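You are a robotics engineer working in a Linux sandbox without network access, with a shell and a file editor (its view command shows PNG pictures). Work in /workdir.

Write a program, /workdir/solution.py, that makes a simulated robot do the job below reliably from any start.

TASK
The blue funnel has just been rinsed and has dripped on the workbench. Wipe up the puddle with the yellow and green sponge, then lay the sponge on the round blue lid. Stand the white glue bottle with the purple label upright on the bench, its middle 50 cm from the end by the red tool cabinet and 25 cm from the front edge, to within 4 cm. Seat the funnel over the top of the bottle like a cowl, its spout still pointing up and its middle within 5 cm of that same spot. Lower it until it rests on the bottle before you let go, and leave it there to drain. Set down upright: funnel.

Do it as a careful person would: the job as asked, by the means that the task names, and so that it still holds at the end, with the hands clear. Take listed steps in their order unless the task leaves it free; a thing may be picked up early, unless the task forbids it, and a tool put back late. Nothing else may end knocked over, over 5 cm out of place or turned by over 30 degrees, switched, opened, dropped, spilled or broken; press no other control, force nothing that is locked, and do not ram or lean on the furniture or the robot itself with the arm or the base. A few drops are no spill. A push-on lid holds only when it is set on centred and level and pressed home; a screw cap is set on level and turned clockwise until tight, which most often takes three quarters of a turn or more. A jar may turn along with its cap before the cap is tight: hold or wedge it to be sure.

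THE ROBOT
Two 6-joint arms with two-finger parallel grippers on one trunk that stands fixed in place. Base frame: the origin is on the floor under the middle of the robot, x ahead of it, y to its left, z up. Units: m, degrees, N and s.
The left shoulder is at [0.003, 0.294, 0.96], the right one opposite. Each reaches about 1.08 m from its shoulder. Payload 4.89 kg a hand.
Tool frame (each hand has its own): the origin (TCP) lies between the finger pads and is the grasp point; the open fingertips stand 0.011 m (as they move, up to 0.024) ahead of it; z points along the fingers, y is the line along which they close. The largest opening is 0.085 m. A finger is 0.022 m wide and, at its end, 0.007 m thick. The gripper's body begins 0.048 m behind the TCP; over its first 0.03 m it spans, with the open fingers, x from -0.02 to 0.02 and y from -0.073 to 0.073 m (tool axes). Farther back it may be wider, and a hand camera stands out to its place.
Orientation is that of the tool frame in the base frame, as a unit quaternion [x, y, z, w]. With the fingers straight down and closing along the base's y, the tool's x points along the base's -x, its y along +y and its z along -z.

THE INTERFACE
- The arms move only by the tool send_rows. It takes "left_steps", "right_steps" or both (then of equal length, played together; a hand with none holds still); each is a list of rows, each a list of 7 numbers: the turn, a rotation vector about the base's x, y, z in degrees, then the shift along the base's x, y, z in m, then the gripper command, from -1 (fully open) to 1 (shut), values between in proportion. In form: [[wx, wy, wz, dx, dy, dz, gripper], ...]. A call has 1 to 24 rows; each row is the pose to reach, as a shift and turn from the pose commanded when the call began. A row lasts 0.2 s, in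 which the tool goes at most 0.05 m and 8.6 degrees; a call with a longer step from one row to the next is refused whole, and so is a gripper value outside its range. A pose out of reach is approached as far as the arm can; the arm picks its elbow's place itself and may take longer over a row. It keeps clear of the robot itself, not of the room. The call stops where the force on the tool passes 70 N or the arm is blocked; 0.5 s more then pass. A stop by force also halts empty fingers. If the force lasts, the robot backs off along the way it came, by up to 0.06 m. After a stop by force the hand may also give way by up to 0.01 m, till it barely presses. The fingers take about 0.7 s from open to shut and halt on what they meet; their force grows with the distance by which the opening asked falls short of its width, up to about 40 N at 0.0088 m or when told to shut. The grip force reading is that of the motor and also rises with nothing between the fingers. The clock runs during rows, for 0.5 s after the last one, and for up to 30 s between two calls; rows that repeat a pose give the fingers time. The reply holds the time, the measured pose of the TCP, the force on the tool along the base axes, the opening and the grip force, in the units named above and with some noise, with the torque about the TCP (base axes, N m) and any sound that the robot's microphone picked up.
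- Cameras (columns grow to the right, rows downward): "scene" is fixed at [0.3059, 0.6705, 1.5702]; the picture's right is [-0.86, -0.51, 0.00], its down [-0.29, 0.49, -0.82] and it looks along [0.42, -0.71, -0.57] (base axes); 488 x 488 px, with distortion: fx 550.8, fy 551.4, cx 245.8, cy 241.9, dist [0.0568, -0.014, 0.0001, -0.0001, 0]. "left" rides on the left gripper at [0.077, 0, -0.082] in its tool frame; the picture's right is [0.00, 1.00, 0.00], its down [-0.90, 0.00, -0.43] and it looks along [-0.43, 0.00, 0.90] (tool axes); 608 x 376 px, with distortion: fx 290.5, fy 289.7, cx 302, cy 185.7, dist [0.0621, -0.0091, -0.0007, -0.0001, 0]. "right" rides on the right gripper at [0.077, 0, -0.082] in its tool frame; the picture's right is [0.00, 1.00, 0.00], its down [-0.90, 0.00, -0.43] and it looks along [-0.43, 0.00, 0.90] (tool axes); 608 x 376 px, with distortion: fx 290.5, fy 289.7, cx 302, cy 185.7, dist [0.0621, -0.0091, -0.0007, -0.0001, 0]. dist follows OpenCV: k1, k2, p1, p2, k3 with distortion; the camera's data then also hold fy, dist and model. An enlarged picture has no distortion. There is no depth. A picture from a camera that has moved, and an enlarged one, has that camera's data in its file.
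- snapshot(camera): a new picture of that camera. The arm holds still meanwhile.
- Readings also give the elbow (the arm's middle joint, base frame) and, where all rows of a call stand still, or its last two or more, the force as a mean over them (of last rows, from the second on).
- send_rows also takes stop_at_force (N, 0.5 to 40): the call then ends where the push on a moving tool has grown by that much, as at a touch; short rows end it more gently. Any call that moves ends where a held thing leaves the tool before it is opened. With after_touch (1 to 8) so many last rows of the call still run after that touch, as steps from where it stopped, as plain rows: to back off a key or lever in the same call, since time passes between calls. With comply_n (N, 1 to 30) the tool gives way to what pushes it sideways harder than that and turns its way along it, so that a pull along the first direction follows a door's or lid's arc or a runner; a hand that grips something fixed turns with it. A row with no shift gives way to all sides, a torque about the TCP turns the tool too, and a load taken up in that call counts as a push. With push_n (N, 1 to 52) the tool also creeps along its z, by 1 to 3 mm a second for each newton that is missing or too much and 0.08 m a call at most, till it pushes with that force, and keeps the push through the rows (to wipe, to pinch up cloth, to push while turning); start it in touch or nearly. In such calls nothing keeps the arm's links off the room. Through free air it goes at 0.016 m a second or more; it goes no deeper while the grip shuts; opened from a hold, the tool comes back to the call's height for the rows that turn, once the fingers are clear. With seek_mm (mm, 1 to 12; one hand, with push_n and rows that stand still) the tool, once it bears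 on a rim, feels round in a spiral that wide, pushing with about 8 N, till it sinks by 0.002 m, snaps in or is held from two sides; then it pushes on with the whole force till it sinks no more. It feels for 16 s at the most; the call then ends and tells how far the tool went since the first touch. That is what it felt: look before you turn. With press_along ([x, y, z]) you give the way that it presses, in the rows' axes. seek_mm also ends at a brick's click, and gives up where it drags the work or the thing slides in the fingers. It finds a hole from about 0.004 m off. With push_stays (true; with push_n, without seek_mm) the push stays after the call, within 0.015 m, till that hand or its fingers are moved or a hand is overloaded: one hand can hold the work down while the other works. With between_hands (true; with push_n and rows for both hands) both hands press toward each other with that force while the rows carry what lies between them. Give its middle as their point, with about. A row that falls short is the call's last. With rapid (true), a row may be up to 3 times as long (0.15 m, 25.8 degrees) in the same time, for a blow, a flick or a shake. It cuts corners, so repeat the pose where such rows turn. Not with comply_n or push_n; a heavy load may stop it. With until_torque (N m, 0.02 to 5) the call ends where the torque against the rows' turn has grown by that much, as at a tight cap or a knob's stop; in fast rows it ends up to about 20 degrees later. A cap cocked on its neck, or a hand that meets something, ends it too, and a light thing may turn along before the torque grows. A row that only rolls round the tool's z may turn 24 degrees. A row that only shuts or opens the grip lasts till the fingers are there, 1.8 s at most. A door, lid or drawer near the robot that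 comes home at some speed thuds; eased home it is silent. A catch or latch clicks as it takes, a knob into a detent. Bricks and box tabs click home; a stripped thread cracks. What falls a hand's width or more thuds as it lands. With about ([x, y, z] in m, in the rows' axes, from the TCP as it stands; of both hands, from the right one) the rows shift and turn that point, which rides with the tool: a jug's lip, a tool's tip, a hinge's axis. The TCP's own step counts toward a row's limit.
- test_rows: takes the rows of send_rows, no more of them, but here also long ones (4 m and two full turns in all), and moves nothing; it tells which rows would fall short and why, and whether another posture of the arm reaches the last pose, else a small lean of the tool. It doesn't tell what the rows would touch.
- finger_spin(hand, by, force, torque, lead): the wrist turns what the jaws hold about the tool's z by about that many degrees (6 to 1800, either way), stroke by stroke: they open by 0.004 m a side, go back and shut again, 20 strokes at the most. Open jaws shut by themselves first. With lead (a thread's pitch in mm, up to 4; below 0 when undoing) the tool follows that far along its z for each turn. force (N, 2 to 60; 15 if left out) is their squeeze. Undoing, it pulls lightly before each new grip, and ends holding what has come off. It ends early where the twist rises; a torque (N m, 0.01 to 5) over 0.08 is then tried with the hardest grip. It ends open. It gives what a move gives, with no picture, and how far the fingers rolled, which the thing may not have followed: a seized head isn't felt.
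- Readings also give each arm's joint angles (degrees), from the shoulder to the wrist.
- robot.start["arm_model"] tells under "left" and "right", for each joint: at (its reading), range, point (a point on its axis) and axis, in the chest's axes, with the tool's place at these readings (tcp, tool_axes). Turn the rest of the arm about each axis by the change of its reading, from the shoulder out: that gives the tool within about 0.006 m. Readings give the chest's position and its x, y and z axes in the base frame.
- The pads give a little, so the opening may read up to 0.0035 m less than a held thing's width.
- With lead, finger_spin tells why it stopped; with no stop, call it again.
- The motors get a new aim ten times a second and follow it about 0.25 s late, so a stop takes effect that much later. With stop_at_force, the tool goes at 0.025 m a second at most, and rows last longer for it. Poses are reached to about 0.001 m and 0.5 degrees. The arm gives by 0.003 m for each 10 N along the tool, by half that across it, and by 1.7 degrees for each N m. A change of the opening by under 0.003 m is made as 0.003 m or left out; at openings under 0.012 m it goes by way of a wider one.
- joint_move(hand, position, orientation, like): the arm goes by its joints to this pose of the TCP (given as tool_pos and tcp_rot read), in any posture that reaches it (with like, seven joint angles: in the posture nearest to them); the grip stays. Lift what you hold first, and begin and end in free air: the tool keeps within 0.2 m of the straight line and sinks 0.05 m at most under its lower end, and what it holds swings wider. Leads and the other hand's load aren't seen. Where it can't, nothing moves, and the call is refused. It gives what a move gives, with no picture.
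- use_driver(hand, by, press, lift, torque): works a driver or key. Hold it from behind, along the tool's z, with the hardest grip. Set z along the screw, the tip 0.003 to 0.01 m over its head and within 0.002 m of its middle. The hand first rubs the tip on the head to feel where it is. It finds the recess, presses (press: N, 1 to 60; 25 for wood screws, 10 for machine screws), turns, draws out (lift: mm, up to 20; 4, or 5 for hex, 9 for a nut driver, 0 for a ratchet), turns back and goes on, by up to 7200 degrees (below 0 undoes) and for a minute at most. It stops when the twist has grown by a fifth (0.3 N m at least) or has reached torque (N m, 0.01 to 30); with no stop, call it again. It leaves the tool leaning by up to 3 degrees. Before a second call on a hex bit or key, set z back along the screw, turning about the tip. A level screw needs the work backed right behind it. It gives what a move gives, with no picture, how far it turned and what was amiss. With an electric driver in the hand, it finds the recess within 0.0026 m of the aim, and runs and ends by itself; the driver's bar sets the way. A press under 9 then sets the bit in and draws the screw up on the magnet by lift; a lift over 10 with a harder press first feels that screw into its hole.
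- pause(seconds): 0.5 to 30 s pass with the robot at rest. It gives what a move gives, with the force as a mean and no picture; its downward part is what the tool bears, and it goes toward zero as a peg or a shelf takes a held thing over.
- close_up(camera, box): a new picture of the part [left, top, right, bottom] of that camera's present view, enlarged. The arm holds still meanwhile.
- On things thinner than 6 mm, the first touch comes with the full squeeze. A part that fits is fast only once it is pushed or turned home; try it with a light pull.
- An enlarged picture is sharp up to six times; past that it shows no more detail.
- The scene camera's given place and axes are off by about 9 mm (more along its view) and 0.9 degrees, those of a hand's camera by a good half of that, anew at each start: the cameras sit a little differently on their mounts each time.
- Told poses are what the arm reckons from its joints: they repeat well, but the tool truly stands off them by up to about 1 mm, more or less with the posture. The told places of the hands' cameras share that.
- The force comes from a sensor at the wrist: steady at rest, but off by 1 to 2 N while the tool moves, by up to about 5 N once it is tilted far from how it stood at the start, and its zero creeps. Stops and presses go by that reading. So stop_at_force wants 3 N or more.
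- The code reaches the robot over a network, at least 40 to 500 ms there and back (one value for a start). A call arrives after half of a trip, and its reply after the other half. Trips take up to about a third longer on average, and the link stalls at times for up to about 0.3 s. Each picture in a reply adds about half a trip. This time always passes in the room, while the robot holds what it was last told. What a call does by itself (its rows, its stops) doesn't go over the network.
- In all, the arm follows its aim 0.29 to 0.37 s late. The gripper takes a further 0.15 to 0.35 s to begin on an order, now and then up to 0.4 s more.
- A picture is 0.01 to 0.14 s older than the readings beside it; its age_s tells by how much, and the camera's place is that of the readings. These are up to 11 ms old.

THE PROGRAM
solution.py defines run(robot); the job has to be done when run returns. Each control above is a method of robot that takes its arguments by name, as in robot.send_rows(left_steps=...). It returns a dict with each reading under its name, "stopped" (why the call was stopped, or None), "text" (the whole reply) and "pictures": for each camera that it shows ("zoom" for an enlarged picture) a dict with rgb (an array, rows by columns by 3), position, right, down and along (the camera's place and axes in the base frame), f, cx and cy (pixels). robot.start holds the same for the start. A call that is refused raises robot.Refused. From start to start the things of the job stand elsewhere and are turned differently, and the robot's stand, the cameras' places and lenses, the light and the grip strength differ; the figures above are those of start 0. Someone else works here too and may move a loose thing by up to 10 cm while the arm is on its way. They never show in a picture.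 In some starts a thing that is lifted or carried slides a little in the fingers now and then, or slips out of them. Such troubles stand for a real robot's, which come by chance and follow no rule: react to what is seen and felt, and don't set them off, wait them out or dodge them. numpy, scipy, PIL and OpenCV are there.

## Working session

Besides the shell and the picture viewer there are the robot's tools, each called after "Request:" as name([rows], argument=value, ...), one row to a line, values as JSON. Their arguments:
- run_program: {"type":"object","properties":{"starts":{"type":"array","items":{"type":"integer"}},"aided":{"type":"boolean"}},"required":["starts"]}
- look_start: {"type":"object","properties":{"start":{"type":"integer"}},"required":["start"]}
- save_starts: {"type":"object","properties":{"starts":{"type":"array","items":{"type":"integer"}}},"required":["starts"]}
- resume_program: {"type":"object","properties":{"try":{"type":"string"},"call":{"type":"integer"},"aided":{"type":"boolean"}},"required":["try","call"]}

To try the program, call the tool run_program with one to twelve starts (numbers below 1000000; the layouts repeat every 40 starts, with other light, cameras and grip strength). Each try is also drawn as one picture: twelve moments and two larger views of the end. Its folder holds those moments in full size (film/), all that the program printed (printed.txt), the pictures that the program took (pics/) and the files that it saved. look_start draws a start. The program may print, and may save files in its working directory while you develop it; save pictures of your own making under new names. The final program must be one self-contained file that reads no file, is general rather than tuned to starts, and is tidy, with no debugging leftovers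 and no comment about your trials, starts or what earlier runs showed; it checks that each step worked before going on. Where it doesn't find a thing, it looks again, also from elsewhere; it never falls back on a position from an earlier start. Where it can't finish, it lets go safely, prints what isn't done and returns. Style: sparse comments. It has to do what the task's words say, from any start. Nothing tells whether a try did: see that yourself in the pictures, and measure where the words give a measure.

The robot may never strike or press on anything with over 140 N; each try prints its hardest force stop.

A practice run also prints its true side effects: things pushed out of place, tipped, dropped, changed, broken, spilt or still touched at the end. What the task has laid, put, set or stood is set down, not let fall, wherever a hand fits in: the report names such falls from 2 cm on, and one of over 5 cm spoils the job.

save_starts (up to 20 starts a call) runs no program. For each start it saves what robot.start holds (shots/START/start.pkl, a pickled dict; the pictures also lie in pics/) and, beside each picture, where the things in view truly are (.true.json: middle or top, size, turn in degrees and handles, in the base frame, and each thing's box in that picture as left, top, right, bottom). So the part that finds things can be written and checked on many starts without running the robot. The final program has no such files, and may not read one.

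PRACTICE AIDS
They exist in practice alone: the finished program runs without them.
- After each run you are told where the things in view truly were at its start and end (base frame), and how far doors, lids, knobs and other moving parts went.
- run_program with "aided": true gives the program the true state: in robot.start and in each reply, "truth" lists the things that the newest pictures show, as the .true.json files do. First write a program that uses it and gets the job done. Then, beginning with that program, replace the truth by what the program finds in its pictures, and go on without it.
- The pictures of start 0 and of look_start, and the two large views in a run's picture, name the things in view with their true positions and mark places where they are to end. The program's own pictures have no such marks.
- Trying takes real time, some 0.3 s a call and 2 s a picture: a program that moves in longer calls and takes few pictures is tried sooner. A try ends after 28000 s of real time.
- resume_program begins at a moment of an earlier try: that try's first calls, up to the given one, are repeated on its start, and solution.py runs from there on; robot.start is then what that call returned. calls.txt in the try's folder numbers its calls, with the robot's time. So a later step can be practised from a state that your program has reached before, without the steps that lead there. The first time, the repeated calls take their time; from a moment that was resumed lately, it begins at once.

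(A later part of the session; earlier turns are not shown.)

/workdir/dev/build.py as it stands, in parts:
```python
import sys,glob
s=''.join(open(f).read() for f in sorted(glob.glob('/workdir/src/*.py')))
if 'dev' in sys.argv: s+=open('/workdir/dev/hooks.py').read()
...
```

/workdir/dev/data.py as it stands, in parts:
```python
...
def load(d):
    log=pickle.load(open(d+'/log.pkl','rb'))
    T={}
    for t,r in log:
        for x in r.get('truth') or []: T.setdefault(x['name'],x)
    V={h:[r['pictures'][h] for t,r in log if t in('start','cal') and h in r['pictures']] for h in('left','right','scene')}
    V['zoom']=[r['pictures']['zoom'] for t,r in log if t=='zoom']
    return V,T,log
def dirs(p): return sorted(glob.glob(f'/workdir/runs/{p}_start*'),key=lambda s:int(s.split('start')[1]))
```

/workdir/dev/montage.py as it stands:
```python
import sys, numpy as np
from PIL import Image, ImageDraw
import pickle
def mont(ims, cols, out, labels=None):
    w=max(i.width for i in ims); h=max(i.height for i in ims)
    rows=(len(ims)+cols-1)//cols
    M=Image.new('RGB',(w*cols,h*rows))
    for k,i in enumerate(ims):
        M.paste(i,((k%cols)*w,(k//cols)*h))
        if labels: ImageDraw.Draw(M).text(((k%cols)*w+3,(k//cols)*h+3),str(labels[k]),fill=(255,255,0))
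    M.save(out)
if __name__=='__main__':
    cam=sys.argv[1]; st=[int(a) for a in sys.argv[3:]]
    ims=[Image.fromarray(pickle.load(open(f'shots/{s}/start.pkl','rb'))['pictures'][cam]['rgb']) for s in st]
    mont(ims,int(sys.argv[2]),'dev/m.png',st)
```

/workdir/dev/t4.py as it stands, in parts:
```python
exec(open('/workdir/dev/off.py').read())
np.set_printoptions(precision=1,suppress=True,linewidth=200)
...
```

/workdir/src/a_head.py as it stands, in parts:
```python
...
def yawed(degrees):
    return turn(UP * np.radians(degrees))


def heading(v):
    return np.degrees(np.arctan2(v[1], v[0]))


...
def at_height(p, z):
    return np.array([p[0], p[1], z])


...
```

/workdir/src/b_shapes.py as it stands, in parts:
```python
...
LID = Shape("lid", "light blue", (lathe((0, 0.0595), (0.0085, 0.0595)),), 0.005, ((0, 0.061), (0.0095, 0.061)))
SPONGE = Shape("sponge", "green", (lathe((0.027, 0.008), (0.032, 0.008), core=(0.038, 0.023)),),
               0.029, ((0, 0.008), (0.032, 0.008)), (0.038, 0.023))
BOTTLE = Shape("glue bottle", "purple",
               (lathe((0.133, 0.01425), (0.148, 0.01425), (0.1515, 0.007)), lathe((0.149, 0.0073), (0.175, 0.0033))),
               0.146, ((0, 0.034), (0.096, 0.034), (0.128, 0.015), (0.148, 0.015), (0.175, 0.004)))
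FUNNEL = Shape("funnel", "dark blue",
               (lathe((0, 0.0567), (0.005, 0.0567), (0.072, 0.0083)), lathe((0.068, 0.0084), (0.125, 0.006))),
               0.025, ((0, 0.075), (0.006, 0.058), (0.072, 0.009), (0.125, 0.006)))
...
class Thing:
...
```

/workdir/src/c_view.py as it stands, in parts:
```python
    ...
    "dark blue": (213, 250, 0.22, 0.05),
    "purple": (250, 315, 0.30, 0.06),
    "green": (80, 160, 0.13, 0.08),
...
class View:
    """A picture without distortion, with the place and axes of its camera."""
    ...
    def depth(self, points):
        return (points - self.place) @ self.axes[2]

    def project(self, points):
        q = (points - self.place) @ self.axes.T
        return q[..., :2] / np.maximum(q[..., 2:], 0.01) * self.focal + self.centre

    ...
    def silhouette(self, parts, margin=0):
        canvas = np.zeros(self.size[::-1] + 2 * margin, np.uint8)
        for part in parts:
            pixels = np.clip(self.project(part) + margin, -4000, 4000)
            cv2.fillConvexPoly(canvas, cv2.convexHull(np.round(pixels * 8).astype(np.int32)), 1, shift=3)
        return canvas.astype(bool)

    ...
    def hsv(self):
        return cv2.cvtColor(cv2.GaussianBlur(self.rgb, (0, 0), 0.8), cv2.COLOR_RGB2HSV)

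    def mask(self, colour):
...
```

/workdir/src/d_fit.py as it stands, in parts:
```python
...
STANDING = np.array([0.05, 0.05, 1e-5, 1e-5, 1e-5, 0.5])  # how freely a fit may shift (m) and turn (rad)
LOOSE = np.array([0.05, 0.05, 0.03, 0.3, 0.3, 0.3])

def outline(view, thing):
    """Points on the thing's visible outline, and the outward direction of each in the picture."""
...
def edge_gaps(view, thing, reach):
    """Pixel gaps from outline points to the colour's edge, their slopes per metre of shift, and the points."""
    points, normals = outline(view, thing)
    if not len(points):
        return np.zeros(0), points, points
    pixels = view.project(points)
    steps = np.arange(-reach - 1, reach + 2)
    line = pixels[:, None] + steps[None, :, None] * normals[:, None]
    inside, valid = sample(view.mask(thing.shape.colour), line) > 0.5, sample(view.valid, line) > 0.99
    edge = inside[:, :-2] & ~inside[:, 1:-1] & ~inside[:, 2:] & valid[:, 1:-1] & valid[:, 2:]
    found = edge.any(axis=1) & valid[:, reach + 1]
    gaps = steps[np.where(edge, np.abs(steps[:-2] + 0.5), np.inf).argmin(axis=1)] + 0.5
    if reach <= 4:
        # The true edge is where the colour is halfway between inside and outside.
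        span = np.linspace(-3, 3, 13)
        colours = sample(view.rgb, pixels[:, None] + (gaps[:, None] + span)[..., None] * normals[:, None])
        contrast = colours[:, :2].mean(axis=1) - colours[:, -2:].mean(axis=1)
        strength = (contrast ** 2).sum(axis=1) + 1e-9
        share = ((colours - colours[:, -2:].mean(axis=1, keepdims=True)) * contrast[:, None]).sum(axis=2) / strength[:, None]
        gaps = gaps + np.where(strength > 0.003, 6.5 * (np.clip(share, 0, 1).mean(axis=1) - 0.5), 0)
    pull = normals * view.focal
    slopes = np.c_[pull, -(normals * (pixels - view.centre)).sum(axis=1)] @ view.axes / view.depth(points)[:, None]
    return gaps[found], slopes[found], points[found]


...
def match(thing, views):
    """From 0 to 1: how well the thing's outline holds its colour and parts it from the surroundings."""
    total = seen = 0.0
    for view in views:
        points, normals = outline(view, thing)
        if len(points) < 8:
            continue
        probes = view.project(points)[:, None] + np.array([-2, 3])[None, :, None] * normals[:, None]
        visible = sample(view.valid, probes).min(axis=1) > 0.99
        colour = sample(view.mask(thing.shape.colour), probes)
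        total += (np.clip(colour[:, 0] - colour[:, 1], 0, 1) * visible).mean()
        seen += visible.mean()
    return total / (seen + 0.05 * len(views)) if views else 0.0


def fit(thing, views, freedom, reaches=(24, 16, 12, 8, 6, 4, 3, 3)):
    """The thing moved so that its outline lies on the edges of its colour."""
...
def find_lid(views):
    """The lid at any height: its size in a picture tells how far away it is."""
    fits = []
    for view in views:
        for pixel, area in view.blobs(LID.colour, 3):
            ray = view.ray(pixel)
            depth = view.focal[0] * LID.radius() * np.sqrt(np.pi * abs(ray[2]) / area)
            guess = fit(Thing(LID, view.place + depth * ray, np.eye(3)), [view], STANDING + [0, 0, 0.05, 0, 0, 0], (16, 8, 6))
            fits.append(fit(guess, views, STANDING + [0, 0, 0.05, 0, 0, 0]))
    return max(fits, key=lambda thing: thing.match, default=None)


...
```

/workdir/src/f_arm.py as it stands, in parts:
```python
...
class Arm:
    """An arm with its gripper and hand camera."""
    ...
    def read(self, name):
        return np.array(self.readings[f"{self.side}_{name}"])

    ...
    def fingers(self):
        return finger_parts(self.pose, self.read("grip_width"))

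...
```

```bash
cd /workdir && head -190 runs/007_start0/trace.txt | cut -c1-190 | sed 's/stopped in row/STOP/; s/the force on the tool changed.*/force/'
```

```text
   > take_stock
  1    2.0 r 6 [500.4, -400.4, 1150.1] F [0.3, 0.8, 0.0] w 0.0852 0.0 | S[860,-125,816] G[780,336,887]0 F[764,130,862]0 
  2 snap right
  3    5.9 r 12 [619.8, -219.3, 1149.8] F [-0.1, -0.2, -0.6] w 0.0852 0.0 | S[860,-125,816] G[780,336,887]0 F[764,130,862]0 
  4 snap right
  5    9.1 r 9 [499.6, -250.4, 1100.2] F [-0.3, 1.4, 0.6] w 0.0852 0.1 | S[860,-125,816] G[780,336,887]0 F[764,130,862]0 
  6 snap right
  7   12.9 r 8 [719.8, -250.0, 1140.7] F [0.2, -0.4, -0.9] w 0.0852 0.0 | S[860,-125,816] G[780,336,887]0 F[764,130,862]0 
  8 snap right
  9   16.7 r 8 [451.6, -380.0, 1179.4] F [-0.6, 0.2, 0.2] w 0.0852 0.0 | S[860,-125,816] G[780,336,887]0 F[764,130,862]0 
 10   19.4 l 9 [500.0, 399.9, 1150.1] F [0.0, -0.8, 0.4] w 0.0852 0.0 | S[860,-125,816] G[780,336,887]0 F[764,130,862]0 
 11 snap left
 12   23.2 l 12 [619.4, 219.8, 1149.9] F [-0.6, 0.2, -0.2] w 0.0852 0.0 | S[860,-125,816] G[780,336,887]0 F[764,130,862]0 
 13 snap left
 14   26.6 l 9 [500.3, 250.8, 1100.1] F [0.8, 0.7, -0.3] w 0.0852 0.0 | S[860,-125,816] G[780,336,887]0 F[764,130,862]0 
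 15 snap left
 16   29.7 l 8 [720.4, 249.9, 1139.4] F [-1.6, 0.2, -0.8] w 0.0852 0.0 | S[860,-125,816] G[780,336,887]0 F[764,130,862]0 
 17 snap left
 18   32.9 l 8 [449.8, 380.0, 1179.7] F [0.3, -0.1, -0.2] w 0.0852 0.0 | S[860,-125,816] G[780,336,887]0 F[764,130,862]0 
   = wet_patches [([0.669, -0.147], 1098)]
   = interpret lid [691.1, -330.8, 802.1] tilt 0.0 m 0.92; sponge [858.5, -124.5, 802.1] tilt 0.0 m 0.85; funnel [763.0, 119.5, 802.1] tilt 0.0 m 0.81; glue bottle [778.7, 335.4, 802.1] tilt
   > wipe
 19   42.9 l 1 [449.7, 379.7, 1181.0] F [0.4, -0.1, -0.4] w 0.0852 0.1 | S[860,-125,816] G[780,336,887]0 F[764,130,862]0 
   > pick right sponge
   > close_in right sponge
 20   49.2 r 22 [857.7, -124.8, 930.3] F [-0.1, -0.3, 0.4] w 0.0852 0.0 | S[860,-125,816] G[780,336,887]0 F[764,130,862]0 
 21 snap right
   = sight sponge [859.4, -128.3, 802.1] tilt 0.0 m 0.95
 22   52.8 r 11 [859.9, -128.8, 880.2] F [-0.6, 0.1, 0.4] w 0.0852 0.1 | S[860,-125,816] G[780,336,887]0 F[764,130,862]0 
 23 snap right
   = sight sponge [859.2, -128.7, 802.1] tilt 0.0 m 0.91
 24   56.4 r 11 [859.1, -128.2, 830.0] F [-0.1, 0.1, 0.5] w 0.0852 0.0 | S[860,-125,816] G[780,336,887]0 F[764,130,862]0 
 25 snap right
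   = sight sponge [859.2, -128.5, 802.1] tilt 0.0 m 0.90
 26   58.1 r 1 [859.1, -127.9, 829.9] F [-0.1, -0.3, 0.3] w 0.0852 0.0 | S[860,-125,816] G[780,336,887]0 F[764,130,862]0 
 27   60.2 r 3 [859.4, -128.5, 832.4] F [-0.1, 0.0, 3.6] w 0.0464 7.3 | S[858,-126,816] G[780,336,887]0 F[764,130,862]0 
   = load sponge [859.3, -128.5, 802.1] tilt 0.0 m 0.93
   > carry right [ 0.679 -0.196  0.802] 
 28   66.0 r 24 [699.5, -192.3, 869.8] F [-0.1, 0.3, 0.1] w 0.046 5.6 | S[700,-191,850] G[780,336,887]0 F[764,130,862]0 
 29   67.5 r 3 [679.9, -195.6, 872.8] F [0.7, 0.3, 0.0] w 0.046 5.9 | S[681,-194,853] G[780,336,887]0 F[764,130,862]0 
 30   70.5 r 12 [679.7, -195.9, 834.7] F [0.4, 0.0, 1.3] w 0.046 6.2 | S[681,-195,817] G[780,336,887]0 F[764,130,862]0 STOP 11 (right hand): force
 31   71.8 r 4 [679.6, -196.1, 834.0] F [0.2, -0.2, 1.9] w 0.046 6.9 | S[681,-195,816] G[780,336,887]0 F[764,130,862]0 STOP 3 (right hand): force
   = lower 1.6 mm
 32   77.4 r 24 [676.0, -186.8, 829.4] F [2.7, -2.7, 5.7] w 0.0464 7.2 | S[679,-187,816] G[780,336,887]0 F[764,130,862]0 
 33   82.2 r 19 [696.0, -185.2, 829.4] F [-2.1, 3.5, 5.9] w 0.0464 7.0 | S[696,-182,816] G[780,336,887]0 F[764,130,862]0 
   > carry right [ 0.691 -0.331  0.812]
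 34   87.2 r 20 [691.0, -332.6, 870.2] F [-0.2, 0.3, -0.1] w 0.046 5.8 | S[692,-332,850] G[780,336,887]0 F[764,130,862]0 
 35   90.8 l 13 [613.8, -10.0, 1082.0] F [0.0, -1.3, 0.0] w 0.0852 0.0 | S[692,-332,850] G[780,336,887]0 F[764,130,862]0 
 36 snap left
 37   93.2 l 5 [552.2, -55.8, 1082.5] F [-0.6, -0.7, -0.2] w 0.0852 0.0 | S[692,-332,850] G[780,336,887]0 F[764,130,862]0 
 38 snap left
 39   95.6 l 5 [523.2, -126.5, 1081.7] F [0.8, 0.3, -0.4] w 0.0852 0.0 | S[692,-332,850] G[780,336,887]0 F[764,130,862]0 
 40 snap left
   = wet_patches []
   = sight lid [688.8, -331.1, 802.1] tilt 0.0 m 0.62
 41  101.1 l 16 [449.7, 379.8, 1179.8] F [0.3, -0.1, -0.6] w 0.0852 0.2 | S[692,-332,850] G[780,336,887]0 F[764,130,862]0 
   > lay_sponge
   > carry right [ 0.689 -0.331  0.812]
 42  102.7 r 3 [689.3, -331.5, 872.8] F [0.1, -0.1, -0.2] w 0.046 6.2 | S[691,-331,853] G[780,336,887]0 F[764,130,862]0 
 43  105.2 r 10 [688.8, -330.6, 844.5] F [-0.5, 0.2, 0.9] w 0.046 6.3 | S[690,-330,826] G[780,336,887]0 F[764,130,862]0 STOP 9 (right hand): force
 44  106.5 r 4 [689.2, -330.5, 842.9] F [-0.8, 0.0, 2.4] w 0.046 7.0 | S[690,-330,826] G[780,336,887]0 F[764,130,862]0 STOP 3 (right hand): force
 45  107.9 r 4 [689.0, -330.8, 842.1] F [0.0, -0.1, 3.2] w 0.046 7.2 | S[690,-330,826] G[780,336,887]0 F[764,130,862]0 STOP 3 (right hand): force
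   = lower 0.2 mm
   > let_go right [ 0.689 -0.331  0.812]
 46  109.0 r 1 [688.9, -330.8, 841.9] F [-0.5, 0.2, 4.4] w 0.046 6.9 | S[690,-330,826] G[780,336,887]0 F[764,130,862]0 
 47  111.2 r 3 [689.0, -330.9, 840.9] F [-0.1, 0.2, 0.3] w 0.0852 0.1 | S[690,-330,826] G[780,336,887]0 F[764,130,862]0 
 48  113.2 r 5 [689.3, -331.2, 940.8] F [0.1, -0.1, -0.2] w 0.0852 0.0 | S[690,-330,826] G[780,336,887]0 F[764,130,862]0 
 49 snap right
   = sight sponge [688.4, -329.3, 811.6] tilt 0.0 m 0.95
 50  116.7 r 10 [450.0, -380.4, 1179.8] F [0.2, 0.3, -0.4] w 0.0852 0.0 | S[690,-330,826] G[780,336,887]0 F[764,130,862]0 
   > stand_bottle
   > pick left glue bottle
   > close_in left glue bottle
 51  119.6 l 10 [700.4, 344.4, 1021.4] F [0.1, 0.7, -0.1] w 0.0852 0.0 | S[690,-330,826] G[780,336,887]0 F[764,130,862]0 
 52 snap left
   = sight glue bottle [774.2, 336.7, 802.1] tilt 0.0 m 0.90
 53  123.0 l 10 [731.9, 342.7, 986.3] F [0.4, 0.9, -0.3] w 0.0852 0.1 | S[690,-330,826] G[780,336,887]0 F[764,130,862]0 
 54 snap left
   = sight glue bottle [773.6, 336.5, 802.1] tilt 0.0 m 0.67
 55  126.3 l 10 [765.8, 337.0, 951.1] F [-0.2, 1.5, -0.1] w 0.0852 0.1 | S[690,-330,826] G[780,336,887]0 F[764,130,862]0 
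 56 snap left
   = sight glue bottle [780.6, 335.7, 802.1] tilt 0.0 m 0.45
 57  127.8 l 1 [767.9, 337.2, 949.9] F [0.0, 1.1, -0.4] w 0.0852 0.0 | S[690,-330,826] G[780,336,887]0 F[764,130,862]0 
 58  130.7 l 3 [767.9, 337.3, 950.0] F [0.2, 1.2, -0.3] w 0.0292 39.2 | S[690,-330,826] G[780,336,888]0 F[764,130,862]0 
   = load glue bottle [775.2, 336.3, 802.1] tilt 0.0 m 0.70
   > carry left [ 0.787 -0.053  0.802]
 59  136.5 l 24 [657.9, 226.5, 975.2] F [0.5, 1.8, -3.2] w 0.0292 39.5 | S[690,-330,826] G[670,224,913]0 F[764,130,862]0 
 60  142.2 l 24 [663.5, 33.2, 975.2] F [0.1, -0.4, -2.3] w 0.0292 39.2 | S[690,-330,826] G[675,28,913]0 F[764,130,862]0 
 61  147.3 l 21 [780.5, -48.6, 974.8] F [0.4, -1.0, -3.0] w 0.0292 39.5 | S[690,-330,826] G[790,-56,912]0 F[764,130,862]0 
 62  149.6 l 8 [781.0, -48.6, 949.9] F [0.0, -0.7, -1.7] w 0.0292 39.9 | S[690,-330,826] G[791,-55,888]0 F[764,130,862]0 STOP 7 (left hand): force
 63  151.0 l 3 [781.0, -48.7, 950.0] F [-0.3, -0.6, -1.9] w 0.0292 40.0 | S[690,-330,826] G[791,-55,888]1 F[764,130,862]0 STOP 2 (left hand): force
   = lower -0.0 mm
   > let_go left [ 0.787 -0.053  0.802]
 64  152.1 l 1 [781.1, -48.8, 950.0] F [-0.6, -0.7, -0.6] w 0.0292 39.7 | S[690,-330,826] G[791,-55,888]0 F[764,130,862]0 
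 65  154.2 l 3 [781.0, -48.8, 949.4] F [-0.1, -0.8, 0.1] w 0.0852 0.2 | S[690,-330,826] G[790,-55,887]0 F[764,130,862]0 
 66  156.1 l 5 [722.2, -9.6, 1019.9] F [0.4, -0.1, -0.4] w 0.0852 0.1 | S[690,-330,826] G[790,-55,887]0 F[764,130,862]0 
 67 snap left
   = sight glue bottle [785.0, -52.6, 802.1] tilt 0.0 m 0.87
   > seat_funnel
 68  159.7 r 11 [655.8, -118.8, 1221.0] F [-0.4, 0.2, -0.2] w 0.0852 0.0 | S[690,-330,826] G[790,-55,887]0 F[764,130,862]0 
 69 snap right
   > pick left funnel
   > close_in left funnel
 70  163.2 l 11 [698.1, 147.0, 970.9] F [-0.2, -0.1, 0.0] w 0.0852 0.1 | S[690,-330,826] G[790,-55,887]0 F[764,130,862]0 
 71 snap left
   = sight funnel [760.3, 120.5, 802.1] tilt 0.0 m 0.81
 72  166.6 l 10 [726.5, 134.3, 935.4] F [0.0, 0.1, 0.4] w 0.0852 0.1 | S[690,-330,826] G[790,-55,887]0 F[764,130,862]0 
 73 snap left
   = sight funnel [760.0, 120.8, 802.1] tilt 0.0 m 0.67
 74  170.1 l 11 [760.6, 120.9, 900.6] F [0.1, -0.1, 0.6] w 0.0852 0.0 | S[690,-330,826] G[790,-55,887]0 F[764,130,862]0 
 75 snap left
   = sight funnel [759.2, 121.4, 802.1] tilt 0.0 m 0.62
 76  171.6 l 1 [759.6, 120.9, 899.7] F [0.7, 0.0, 0.2] w 0.0852 0.1 | S[690,-330,826] G[790,-55,887]0 F[764,130,862]0 
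 77  174.4 l 3 [759.6, 121.0, 899.6] F [1.0, 0.1, 1.1] w 0.0176 39.4 | S[690,-330,826] G[790,-55,887]0 F[764,129,863]0 
   = load funnel [759.9, 120.8, 802.1] tilt 0.0 m 0.70
   > carry left [ 0.785 -0.053  0.892]
 78  180.1 l 24 [776.0, 49.8, 1094.9] F [0.1, -0.6, -0.8] w 0.0176 39.9 | S[690,-330,826] G[790,-55,887]0 F[780,58,1058]0 
 79  183.4 l 12 [784.3, -52.5, 1094.8] F [-0.3, -0.1, -0.4] w 0.0176 39.6 | S[690,-330,826] G[790,-55,887]0 F[790,-45,1058]0 
 80 snap left
 81 snap right
   = sight None
   = load funnel [786.2, -55.1, 995.5] tilt 0.6 m 0.52
 82  186.5 l 6 [783.0, -50.7, 1045.9] F [0.1, -0.7, 0.1] w 0.0176 39.4 | S[690,-330,826] G[790,-55,887]0 F[788,-43,1009]0 
 83  189.5 l 15 [783.0, -51.2, 1002.2] F [0.1, -0.4, 0.9] w 0.0176 39.7 | S[690,-330,826] G[789,-55,888]1 F[789,-43,965]1 STOP 12 (left hand): force
 84  190.8 l 6 [783.2, -51.4, 1002.1] F [0.5, -0.9, 0.5] w 0.0176 40.5 | S[690,-330,826] G[789,-55,888]1 F[789,-43,965]1 STOP 2 (left hand): force
   = lower 11.3 mm
 85  193.4 l 8 [783.3, -51.2, 1096.3] F [-0.3, -1.0, -0.2] w 0.0176 40.1 | S[690,-330,826] G[790,-55,887]0 F[789,-43,1060]1 
 86 snap left
 87 snap right
   = sight None
   = load funnel [785.7, -53.3, 997.0] tilt 0.6 m 0.54
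 88  196.4 l 6 [783.4, -51.4, 1046.4] F [-0.1, -0.9, -0.5] w 0.0176 39.5 | S[690,-330,826] G[790,-55,887]0 F[789,-43,1010]0 
 89  199.5 l 15 [783.9, -51.4, 1002.1] F [0.7, -1.0, 1.3] w 0.0176 39.5 | S[690,-330,826] G[789,-55,888]1 F[789,-44,965]1 STOP 12 (left hand): force
 90  200.7 l 6 [783.4, -51.0, 1002.0] F [0.1, -0.4, 0.9] w 0.0176 39.7 | S[690,-330,826] G[789,-55,888]1 F[789,-43,965]1 STOP 2 (left hand): force
   = lower 11.1 mm
 91  203.3 l 8 [783.3, -50.1, 1096.5] F [-0.1, -0.3, -0.1] w 0.0176 39.7 | S[690,-330,826] G[790,-55,887]0 F[789,-43,1060]1 
 92 snap left
 93 snap right
   = sight None
   = load funnel [785.8, -53.1, 997.7] tilt 1.2 m 0.55
 94  206.2 l 6 [784.2, -51.9, 1045.4] F [0.3, -0.7, -0.3] w 0.0176 40.0 | S[690,-330,826] G[790,-55,887]0 F[790,-43,1009]1 
 95  209.2 l 14 [784.0, -51.4, 1001.8] F [0.2, -1.1, 1.3] w 0.0176 39.6 | S[690,-330,826] G[789,-55,888]1 F[789,-43,965]1 STOP 11 (left hand): force
 96  210.5 l 6 [784.1, -51.5, 1001.6] F [0.4, -0.5, 0.5] w 0.0176 39.7 | S[690,-330,826] G[789,-55,888]0 F[790,-44,965]1 STOP 3 (left hand): force
   = lower 11.2 mm
 97  213.1 l 8 [783.8, -51.0, 1096.2] F [0.2, -0.4, -0.4] w 0.0176 39.8 | S[690,-330,826] G[790,-55,887]0 F[789,-43,1060]1 
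   ! SETBACK in seat_funnel : the funnel does not go down over the bottle
   > free_hands
   > put_aside left
   > carry left [ 0.64  -0.14   0.802]
 98  216.1 l 24 [738.5, -99.0, 1095.6] F [3.5, 2.0, -1.2] w 0.0176 39.6 | S[690,-330,826] G[790,-55,887]0 F[744,-92,1059]1 
   ! SETBACK in carry : the left arm fell short: out of reach
 99  219.2 l 24 [737.5, -99.7, 1047.5] F [0.0, -0.8, 0.8] w 0.0176 39.8 | S[690,-330,826] G[790,-55,887]0 F[743,-92,1011]1 STOP 12 (left hand): force
100  220.4 l 24 [737.4, -99.6, 1047.0] F [-0.1, -1.1, 0.0] w 0.0176 39.8 | S[690,-330,826] G[790,-55,887]0 F[744,-92,1011]2 STOP 2 (left hand): force
   = lower 146.1 mm
101  222.7 l 3 [737.3, -99.7, 1047.5] F [-0.2, -0.3, 0.0] w 0.0848 0.7 | S[690,-330,826] G[790,-55,887]0 F[728,-98,992]22 
102  224.2 l 3 [712.1, -82.7, 1081.8] F [0.3, -1.0, -0.6] w 0.0848 0.0 | S[690,-330,826] G[790,-55,887]0 F[604,-165,840]113 
   > take_stock
103  227.1 r 9 [500.2, -399.9, 1149.6] F [-0.1, 0.3, -0.3] w 0.0852 0.0 | S[690,-330,826] G[790,-55,887]0 F[142,-234,50]92  heard: thud
104 snap right
105  230.8 r 12 [620.0, -219.9, 1149.7] F [-0.1, -0.5, -0.8] w 0.0852 0.0 | S[690,-330,826] G[790,-55,887]0 F[129,-245,48]91 
106 snap right
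107  234.8 r 9 [500.3, -250.0, 1099.4] F [-0.5, 1.4, 0.3] w 0.0852 0.0 | S[690,-330,826] G[790,-55,887]0 F[129,-245,48]91 
108 snap right
109  237.8 r 8 [719.7, -250.0, 1141.3] F [0.3, -0.4, -0.6] w 0.0852 0.0 | S[690,-330,826] G[790,-55,887]0 F[129,-245,48]91 
110 snap right
111  240.7 r 8 [449.9, -380.2, 1178.7] F [-0.2, 0.1, 0.6] w 0.0852 0.0 | S[690,-330,826] G[790,-55,887]0 F[128,-245,48]91 
112  244.4 l 14 [499.9, 400.1, 1150.8] F [0.6, -0.8, -0.3] w 0.0848 0.1 | S[690,-330,826] G[790,-55,887]0 F[128,-244,48]91 
113 snap left
114  248.2 l 12 [620.3, 219.5, 1150.0] F [0.1, -0.2, -0.2] w 0.0848 0.1 | S[690,-330,826] G[790,-55,887]0 F[128,-244,48]91 
115 snap left
116  251.3 l 9 [499.7, 251.0, 1100.0] F [0.9, 0.8, -0.3] w 0.0848 0.1 | S[690,-330,826] G[790,-55,887]0 F[128,-244,48]91 
117 snap left
118  254.2 l 8 [720.4, 249.5, 1140.5] F [-0.3, 0.9, -0.8] w 0.0848 0.1 | S[690,-330,826] G[790,-55,887]0 F[128,-244,48]91 
119 snap left
120  257.1 l 8 [449.9, 380.1, 1179.2] F [1.0, 0.2, -0.2] w 0.0848 0.0 | S[690,-330,826] G[790,-55,887]0 F[127,-244,48]91 
   ! SETBACK in interpret : the funnel is not in sight
121  262.5 r 10 [600.3, -50.5, 1201.3] F [-0.3, 0.4, 0.2] w 0.0852 0.2 | S[690,-330,826] G[790,-55,887]0 F[127,-244,48]91 
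122 snap right
123  267.1 r 12 [679.4, -498.8, 1179.6] F [-0.2, -0.4, 0.4] w 0.0852 0.1 | S[690,-330,826] G[790,-55,887]0 F[127,-243,48]91 
124 snap right
125  271.7 r 11 [420.8, -150.8, 1149.8] F [-0.3, 0.1, 0.0] w 0.0852 0.0 | S[690,-330,826] G[790,-55,887]0 F[127,-243,48]91 
126 snap right
127  274.2 r 6 [449.0, -380.3, 1180.1] F [-0.4, 0.5, 0.2] w 0.0852 0.2 | S[690,-330,826] G[790,-55,887]0 F[127,-243,48]91 
128  278.0 l 10 [599.5, 50.6, 1200.1] F [0.8, 0.1, -0.4] w 0.0848 0.3 | S[690,-330,826] G[790,-55,887]0 F[126,-243,48]91 
129 snap left
130  282.7 l 12 [680.3, 498.9, 1180.5] F [0.3, -0.1, -0.7] w 0.0848 0.0 | S[690,-330,826] G[790,-55,887]0 F[126,-243,48]91 
131 snap left
132  287.2 l 11 [421.0, 150.3, 1149.7] F [0.5, -0.6, -0.6] w 0.0848 0.1 | S[690,-330,826] G[790,-55,887]0 F[126,-242,48]91 
133 snap left
134  289.8 l 6 [449.1, 380.3, 1180.2] F [0.7, 0.3, -0.2] w 0.0848 0.0 | S[690,-330,826] G[790,-55,887]0 F[126,-242,48]91 
```

View /workdir/runs/007_start0/film.png

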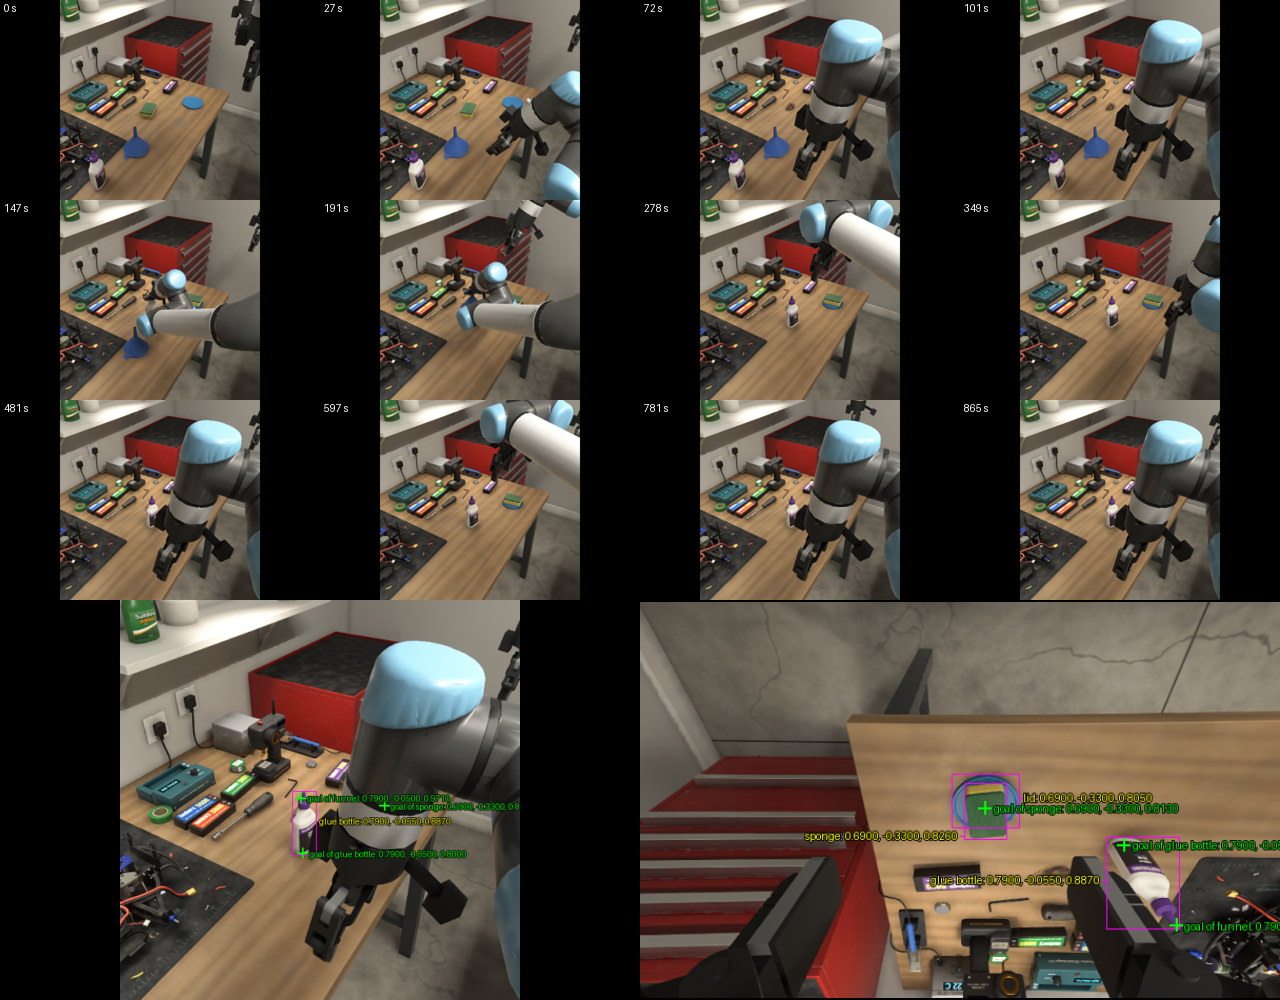

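```bash
cd /workdir && cat > dev/rep.py <<'E'
import sys,glob,time,pickle; sys.path.insert(0,'/workdir/dev')
for f in sorted(glob.glob('/workdir/src/*.py')): exec(compile(open(f).read(),f,'exec'))
from montage import mont; from PIL import Image
np.set_printoptions(precision=1,suppress=True,linewidth=200)
def dirs(p): return sorted(glob.glob(f'/workdir/runs/{p}_start*'),key=lambda s:int(s.split('start')[1]))
def replay(d,only=None):
    L=pickle.load(open(d+'/log.pkl','rb')); rd=dict(L['log'][0][2]); arms={h:Arm(None,h,rd) for h in('left','right')}
    for h in arms: arms[h].mount_error=L['mount'][h].copy()
    V={}; T={}
    for name,n,rep,kw in L['log']:
        rd.update({k:v for k,v in rep.items() if k!='pictures'})
        for t in rep.get('truth') or []: T[t['name']]=t
        for h,p in (rep.get('pictures') or {}).items():
            if h in arms and (only is None or n in only):
                v=View(p,arms[h]); v.T=dict(T); v.pose=arms[h].pose; v.n=n; v.width=float(arms[h].read('grip_width')); V[n if n else h]=v
    return V,arms,L
def true(T,shape):
    t=T[shape.name]; c=np.array(t['centre'],float)
    if shape is SPONGE:
        C=np.array(t['corners'])[:,:2]; e=max((C[1]-C[0],C[2]-C[1]),key=np.linalg.norm)
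        return Thing(shape,c-[0,0,0.016],yawed(heading(e)))
    if shape is FUNNEL:
        a=np.radians(t['yaw']); return Thing(shape,c-[0.01*np.cos(a),0.01*np.sin(a),0.0622],np.eye(3))
    return Thing(shape,at_height(c,0.8) if shape is LID or abs(c[2]-0.887)<0.0015 else c-[0,0,0.0873],np.eye(3))
def draw(v,things,cols=((0,255,0),(255,0,0),(255,255,0))):
    im=(v.rgb*255).clip(0,255).astype(np.uint8).copy(); im[v.valid==0]=im[v.valid==0]//2+np.uint8([70,0,0])
    for t,c in zip(things,itertools.cycle(cols)):
        if t is None: continue
        p,n=outline(v,t)
        for u in v.project(p): cv2.circle(im,(int(round(u[0])),int(round(u[1]))),0,c,-1)
    return Image.fromarray(im)
E
python - <<'E'
exec(open('/workdir/dev/rep.py').read())
V,arms,L=replay('runs/007_start0',[52,54,56,67,71,75,80,81,25,36,38,40])
ims=[]
for n,s in((52,BOTTLE),(54,BOTTLE),(56,BOTTLE),(71,FUNNEL),(75,FUNNEL),(80,FUNNEL),(81,FUNNEL),(25,SPONGE),(38,LID)):
    v=V[n]; t=true(v.T,s); f=fit(t,[v],STANDING); ims.append(draw(v,[t,f]))
mont(ims,3,'dev/m.png'); print(L['mount'])
E
```

```text
{'left': array([ 0.,  0., -0.,  0., -0., -0.]), 'right': array([ 0., -0.,  0., -0., -0., -0.])}
```

View /workdir/dev/m.png

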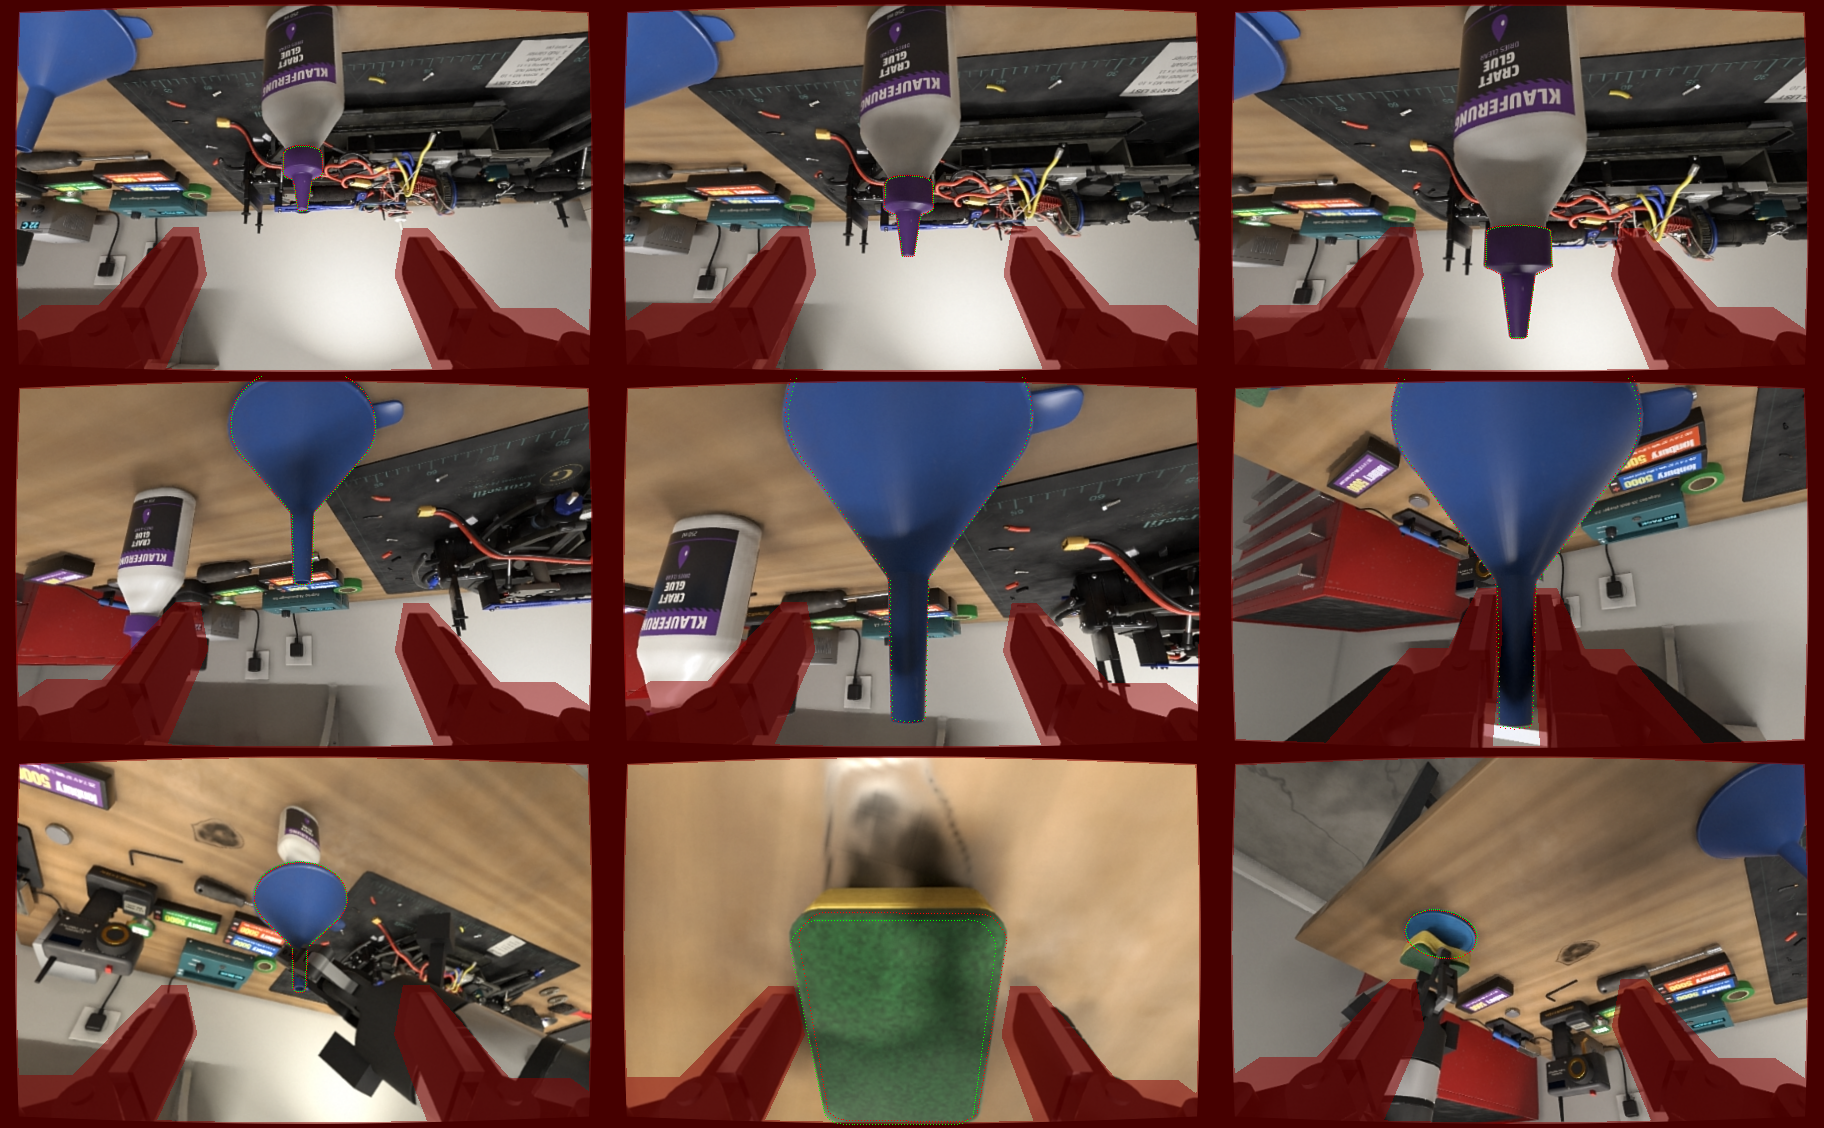

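```bash
cd /workdir && python - <<'E'
exec(open('/workdir/dev/rep.py').read())
V,arms,L=replay('runs/007_start0',[52,54,56,67,71,75,80,81])
ims=[]
for n,s in((54,BOTTLE),(56,BOTTLE),(75,FUNNEL),(80,FUNNEL)):
    v=V[n]; t=true(v.T,s)
    im=(v.rgb**0.6*255).astype(np.uint8); m=v.mask(s.colour)
    c,_=cv2.findContours(m.astype(np.uint8),cv2.RETR_LIST,cv2.CHAIN_APPROX_NONE); cv2.drawContours(im,c,-1,(0,255,0),1)
    ims.append(Image.fromarray(im[:,160:440]).resize((420,564)))
    sil=cv2.erode(v.silhouette(t.parts).astype(np.uint8),np.ones((5,5)))>0
    print(n,[np.percentile(v.hsv[sil][:,k],[2,10,50,90,98])*(1,100,100)[k] for k in range(3)])
mont(ims,4,'dev/m.png'); print({k:v*1000 for k,v in L['mount'].items()})
E
```

```text
54 [array([270. , 270.8, 274. , 289.7, 293.7]), array([21.7, 39.9, 48.1, 54. , 54.9]), array([18.7, 19.2, 32.2, 46.1, 58.5])]
56 [array([271.2, 272.1, 280. , 291.5, 295.8]), array([14.6, 32.1, 43.2, 53. , 55.9]), array([15.7, 16.2, 20.6, 34.2, 44.9])]
75 [array([219.9, 220.6, 221.4, 223. , 225.3]), array([39.2, 49.4, 58.9, 61.6, 62.4]), array([ 2.5, 21.7, 46.1, 53. , 53.8])]
80 [array([220.2, 220.7, 221.7, 224.4, 227.1]), array([22.3, 41.9, 58.7, 62.6, 71. ]), array([ 3.5, 18.1, 43. , 53.6, 54.2])]
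{'left': array([ 0.9,  2.5, -3.8,  8. , -1.2, -3.9]), 'right': array([ 4.4, -0.6,  2.3, -4.4, -9. , -1.6])}
```

View /workdir/dev/m.png

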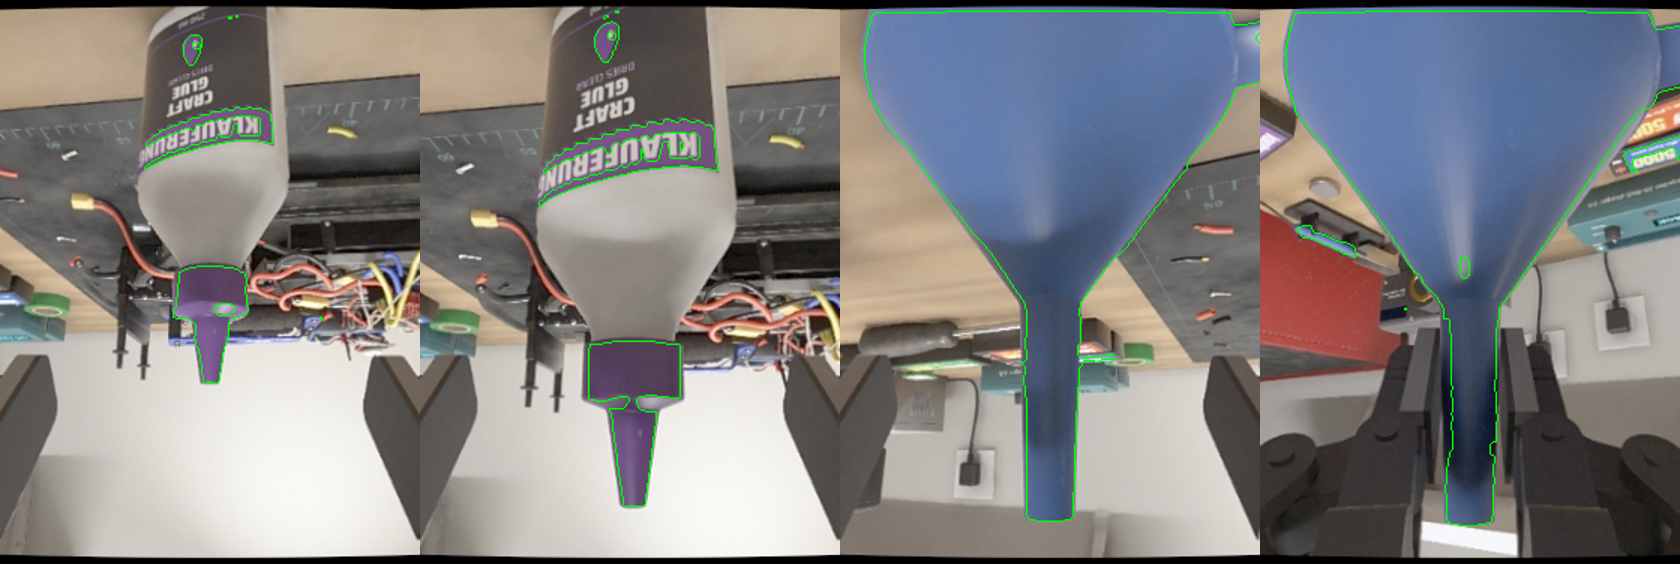

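```bash
cd /workdir && python - <<'E'
p='src/d_fit.py'; s=open(p).read()
s=s.replace('''    if reach <= 4:
        # The true edge is where the colour is halfway between inside and outside.
''','''    for _ in range(2 if reach <= 4 else 0):
        # The true edge is where the colour is halfway between inside and outside.
''')
s=s.replace('''        probes = view.project(points)[:, None] + np.array([-2, 3])[None, :, None] * normals[:, None]
''','''        margin = max(2, 0.0015 * view.focal[0] / view.depth(points).mean())
        probes = view.project(points)[:, None] + np.array([-margin, 1.5 * margin])[None, :, None] * normals[:, None]
''')
s=s.replace('''LOOSE = np''','''UPRIGHT = np.array([0.05, 0.05, 0.003, 1e-5, 1e-5, 0.5])
LOOSE = np''')
s=s.replace("STANDING + [0, 0, 0.05, 0, 0, 0]","AFLOAT").replace('LOOSE = np','AFLOAT = np.array([0.05, 0.05, 0.05, 1e-5, 1e-5, 0.5])\nLOOSE = np')
open(p,'w').write(s)
p='src/c_view.py'; s=open(p).read()
s=s.replace('"purple": (250, 315, 0.30, 0.06)','"purple": (250, 315, 0.22, 0.06)')
open(p,'w').write(s)
E
python dev/t2.py
```

```text
40 z 3.4 -> 2.6 [ 2.7  0.4 -0.2  0.9  0.6 -0.1  1.5  0. ] [9.1 8.4 7.7 8.6] t2.5
41 z 0.5 -> 0.9 [ 0.3  0.3 -2.3  0.2 -0.2 -0.4 -0.6 -0.2] [9.  8.  7.5 8. ] t2.3
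42 z 1.7 -> 1.6 [ 0.4  0.1 -1.7 -0.2 -2.  -1.5  0.7 -0.9] [9.1 8.8 8.1 8.4] t2.2
43 z -2.1 -> -0.1 [ 1.2  0.4 -0.6 -1.2 -0.1 -3.5  1.  -2.6] [9.1 8.4 7.2 7.9] t2.1
44 z -4.2 -> -0.0 [-0.1  0.9 -3.   1.1 -1.4  0.4 -1.5  0.7] [9.2 8.7 7.4 8.6] t2.6
45 z 1.6 -> -0.1 [ 0.1  0.6 -2.4 -0.5 -1.1 -1.3 -0.9 -1.3] [8.8 8.2 8.4 8.1] t2.8
46 z 9.1 -> 2.3 [ 0.8 -1.  -1.3 -0.2 -0.5 -1.5  0.9 -0.8] [9.2 8.8 8.2 8.4] t2.7
47 z -0.1 -> 0.6 [-0.9  0.1 -2.5  0.4 -1.9  0.1 -0.5  0.7] [9.1 9.  7.7 8.5] t2.0
48 z -3.6 -> 0.3 [-1.2  4.2 -2.2  1.7  1.   1.7 -0.5  3.6] [8.9 8.4 7.3 7.5] t2.4
49 z 2.9 -> 2.5 [ 0.8  1.3 -1.8  1.1 -0.7  0.5  0.5  0.4] [9.2 8.9 8.3 8.5] t2.1
50 z 0.6 -> 2.0 [ 0.   0.5 -1.7  0.7 -0.5  0.6  0.1  0.5] [9.2 9.2 7.6 8.2] t1.8
51 z -0.2 -> 2.1 [-1.   1.6 -3.1  0.7 -1.4 -0.3 -0.6  0.6] [9.2 8.1 7.7 8.5] t2.7
[-0.2  0.6  0.1  0.1  1.2  0.3  0.8 -1.9  0.4 -0.7 -0.4  0.   0.1]
[0.1 0.1 0.1 0.1 1.  1.  1.2 0.9 0.8 0.9 1.3 0.9 1.4]
```

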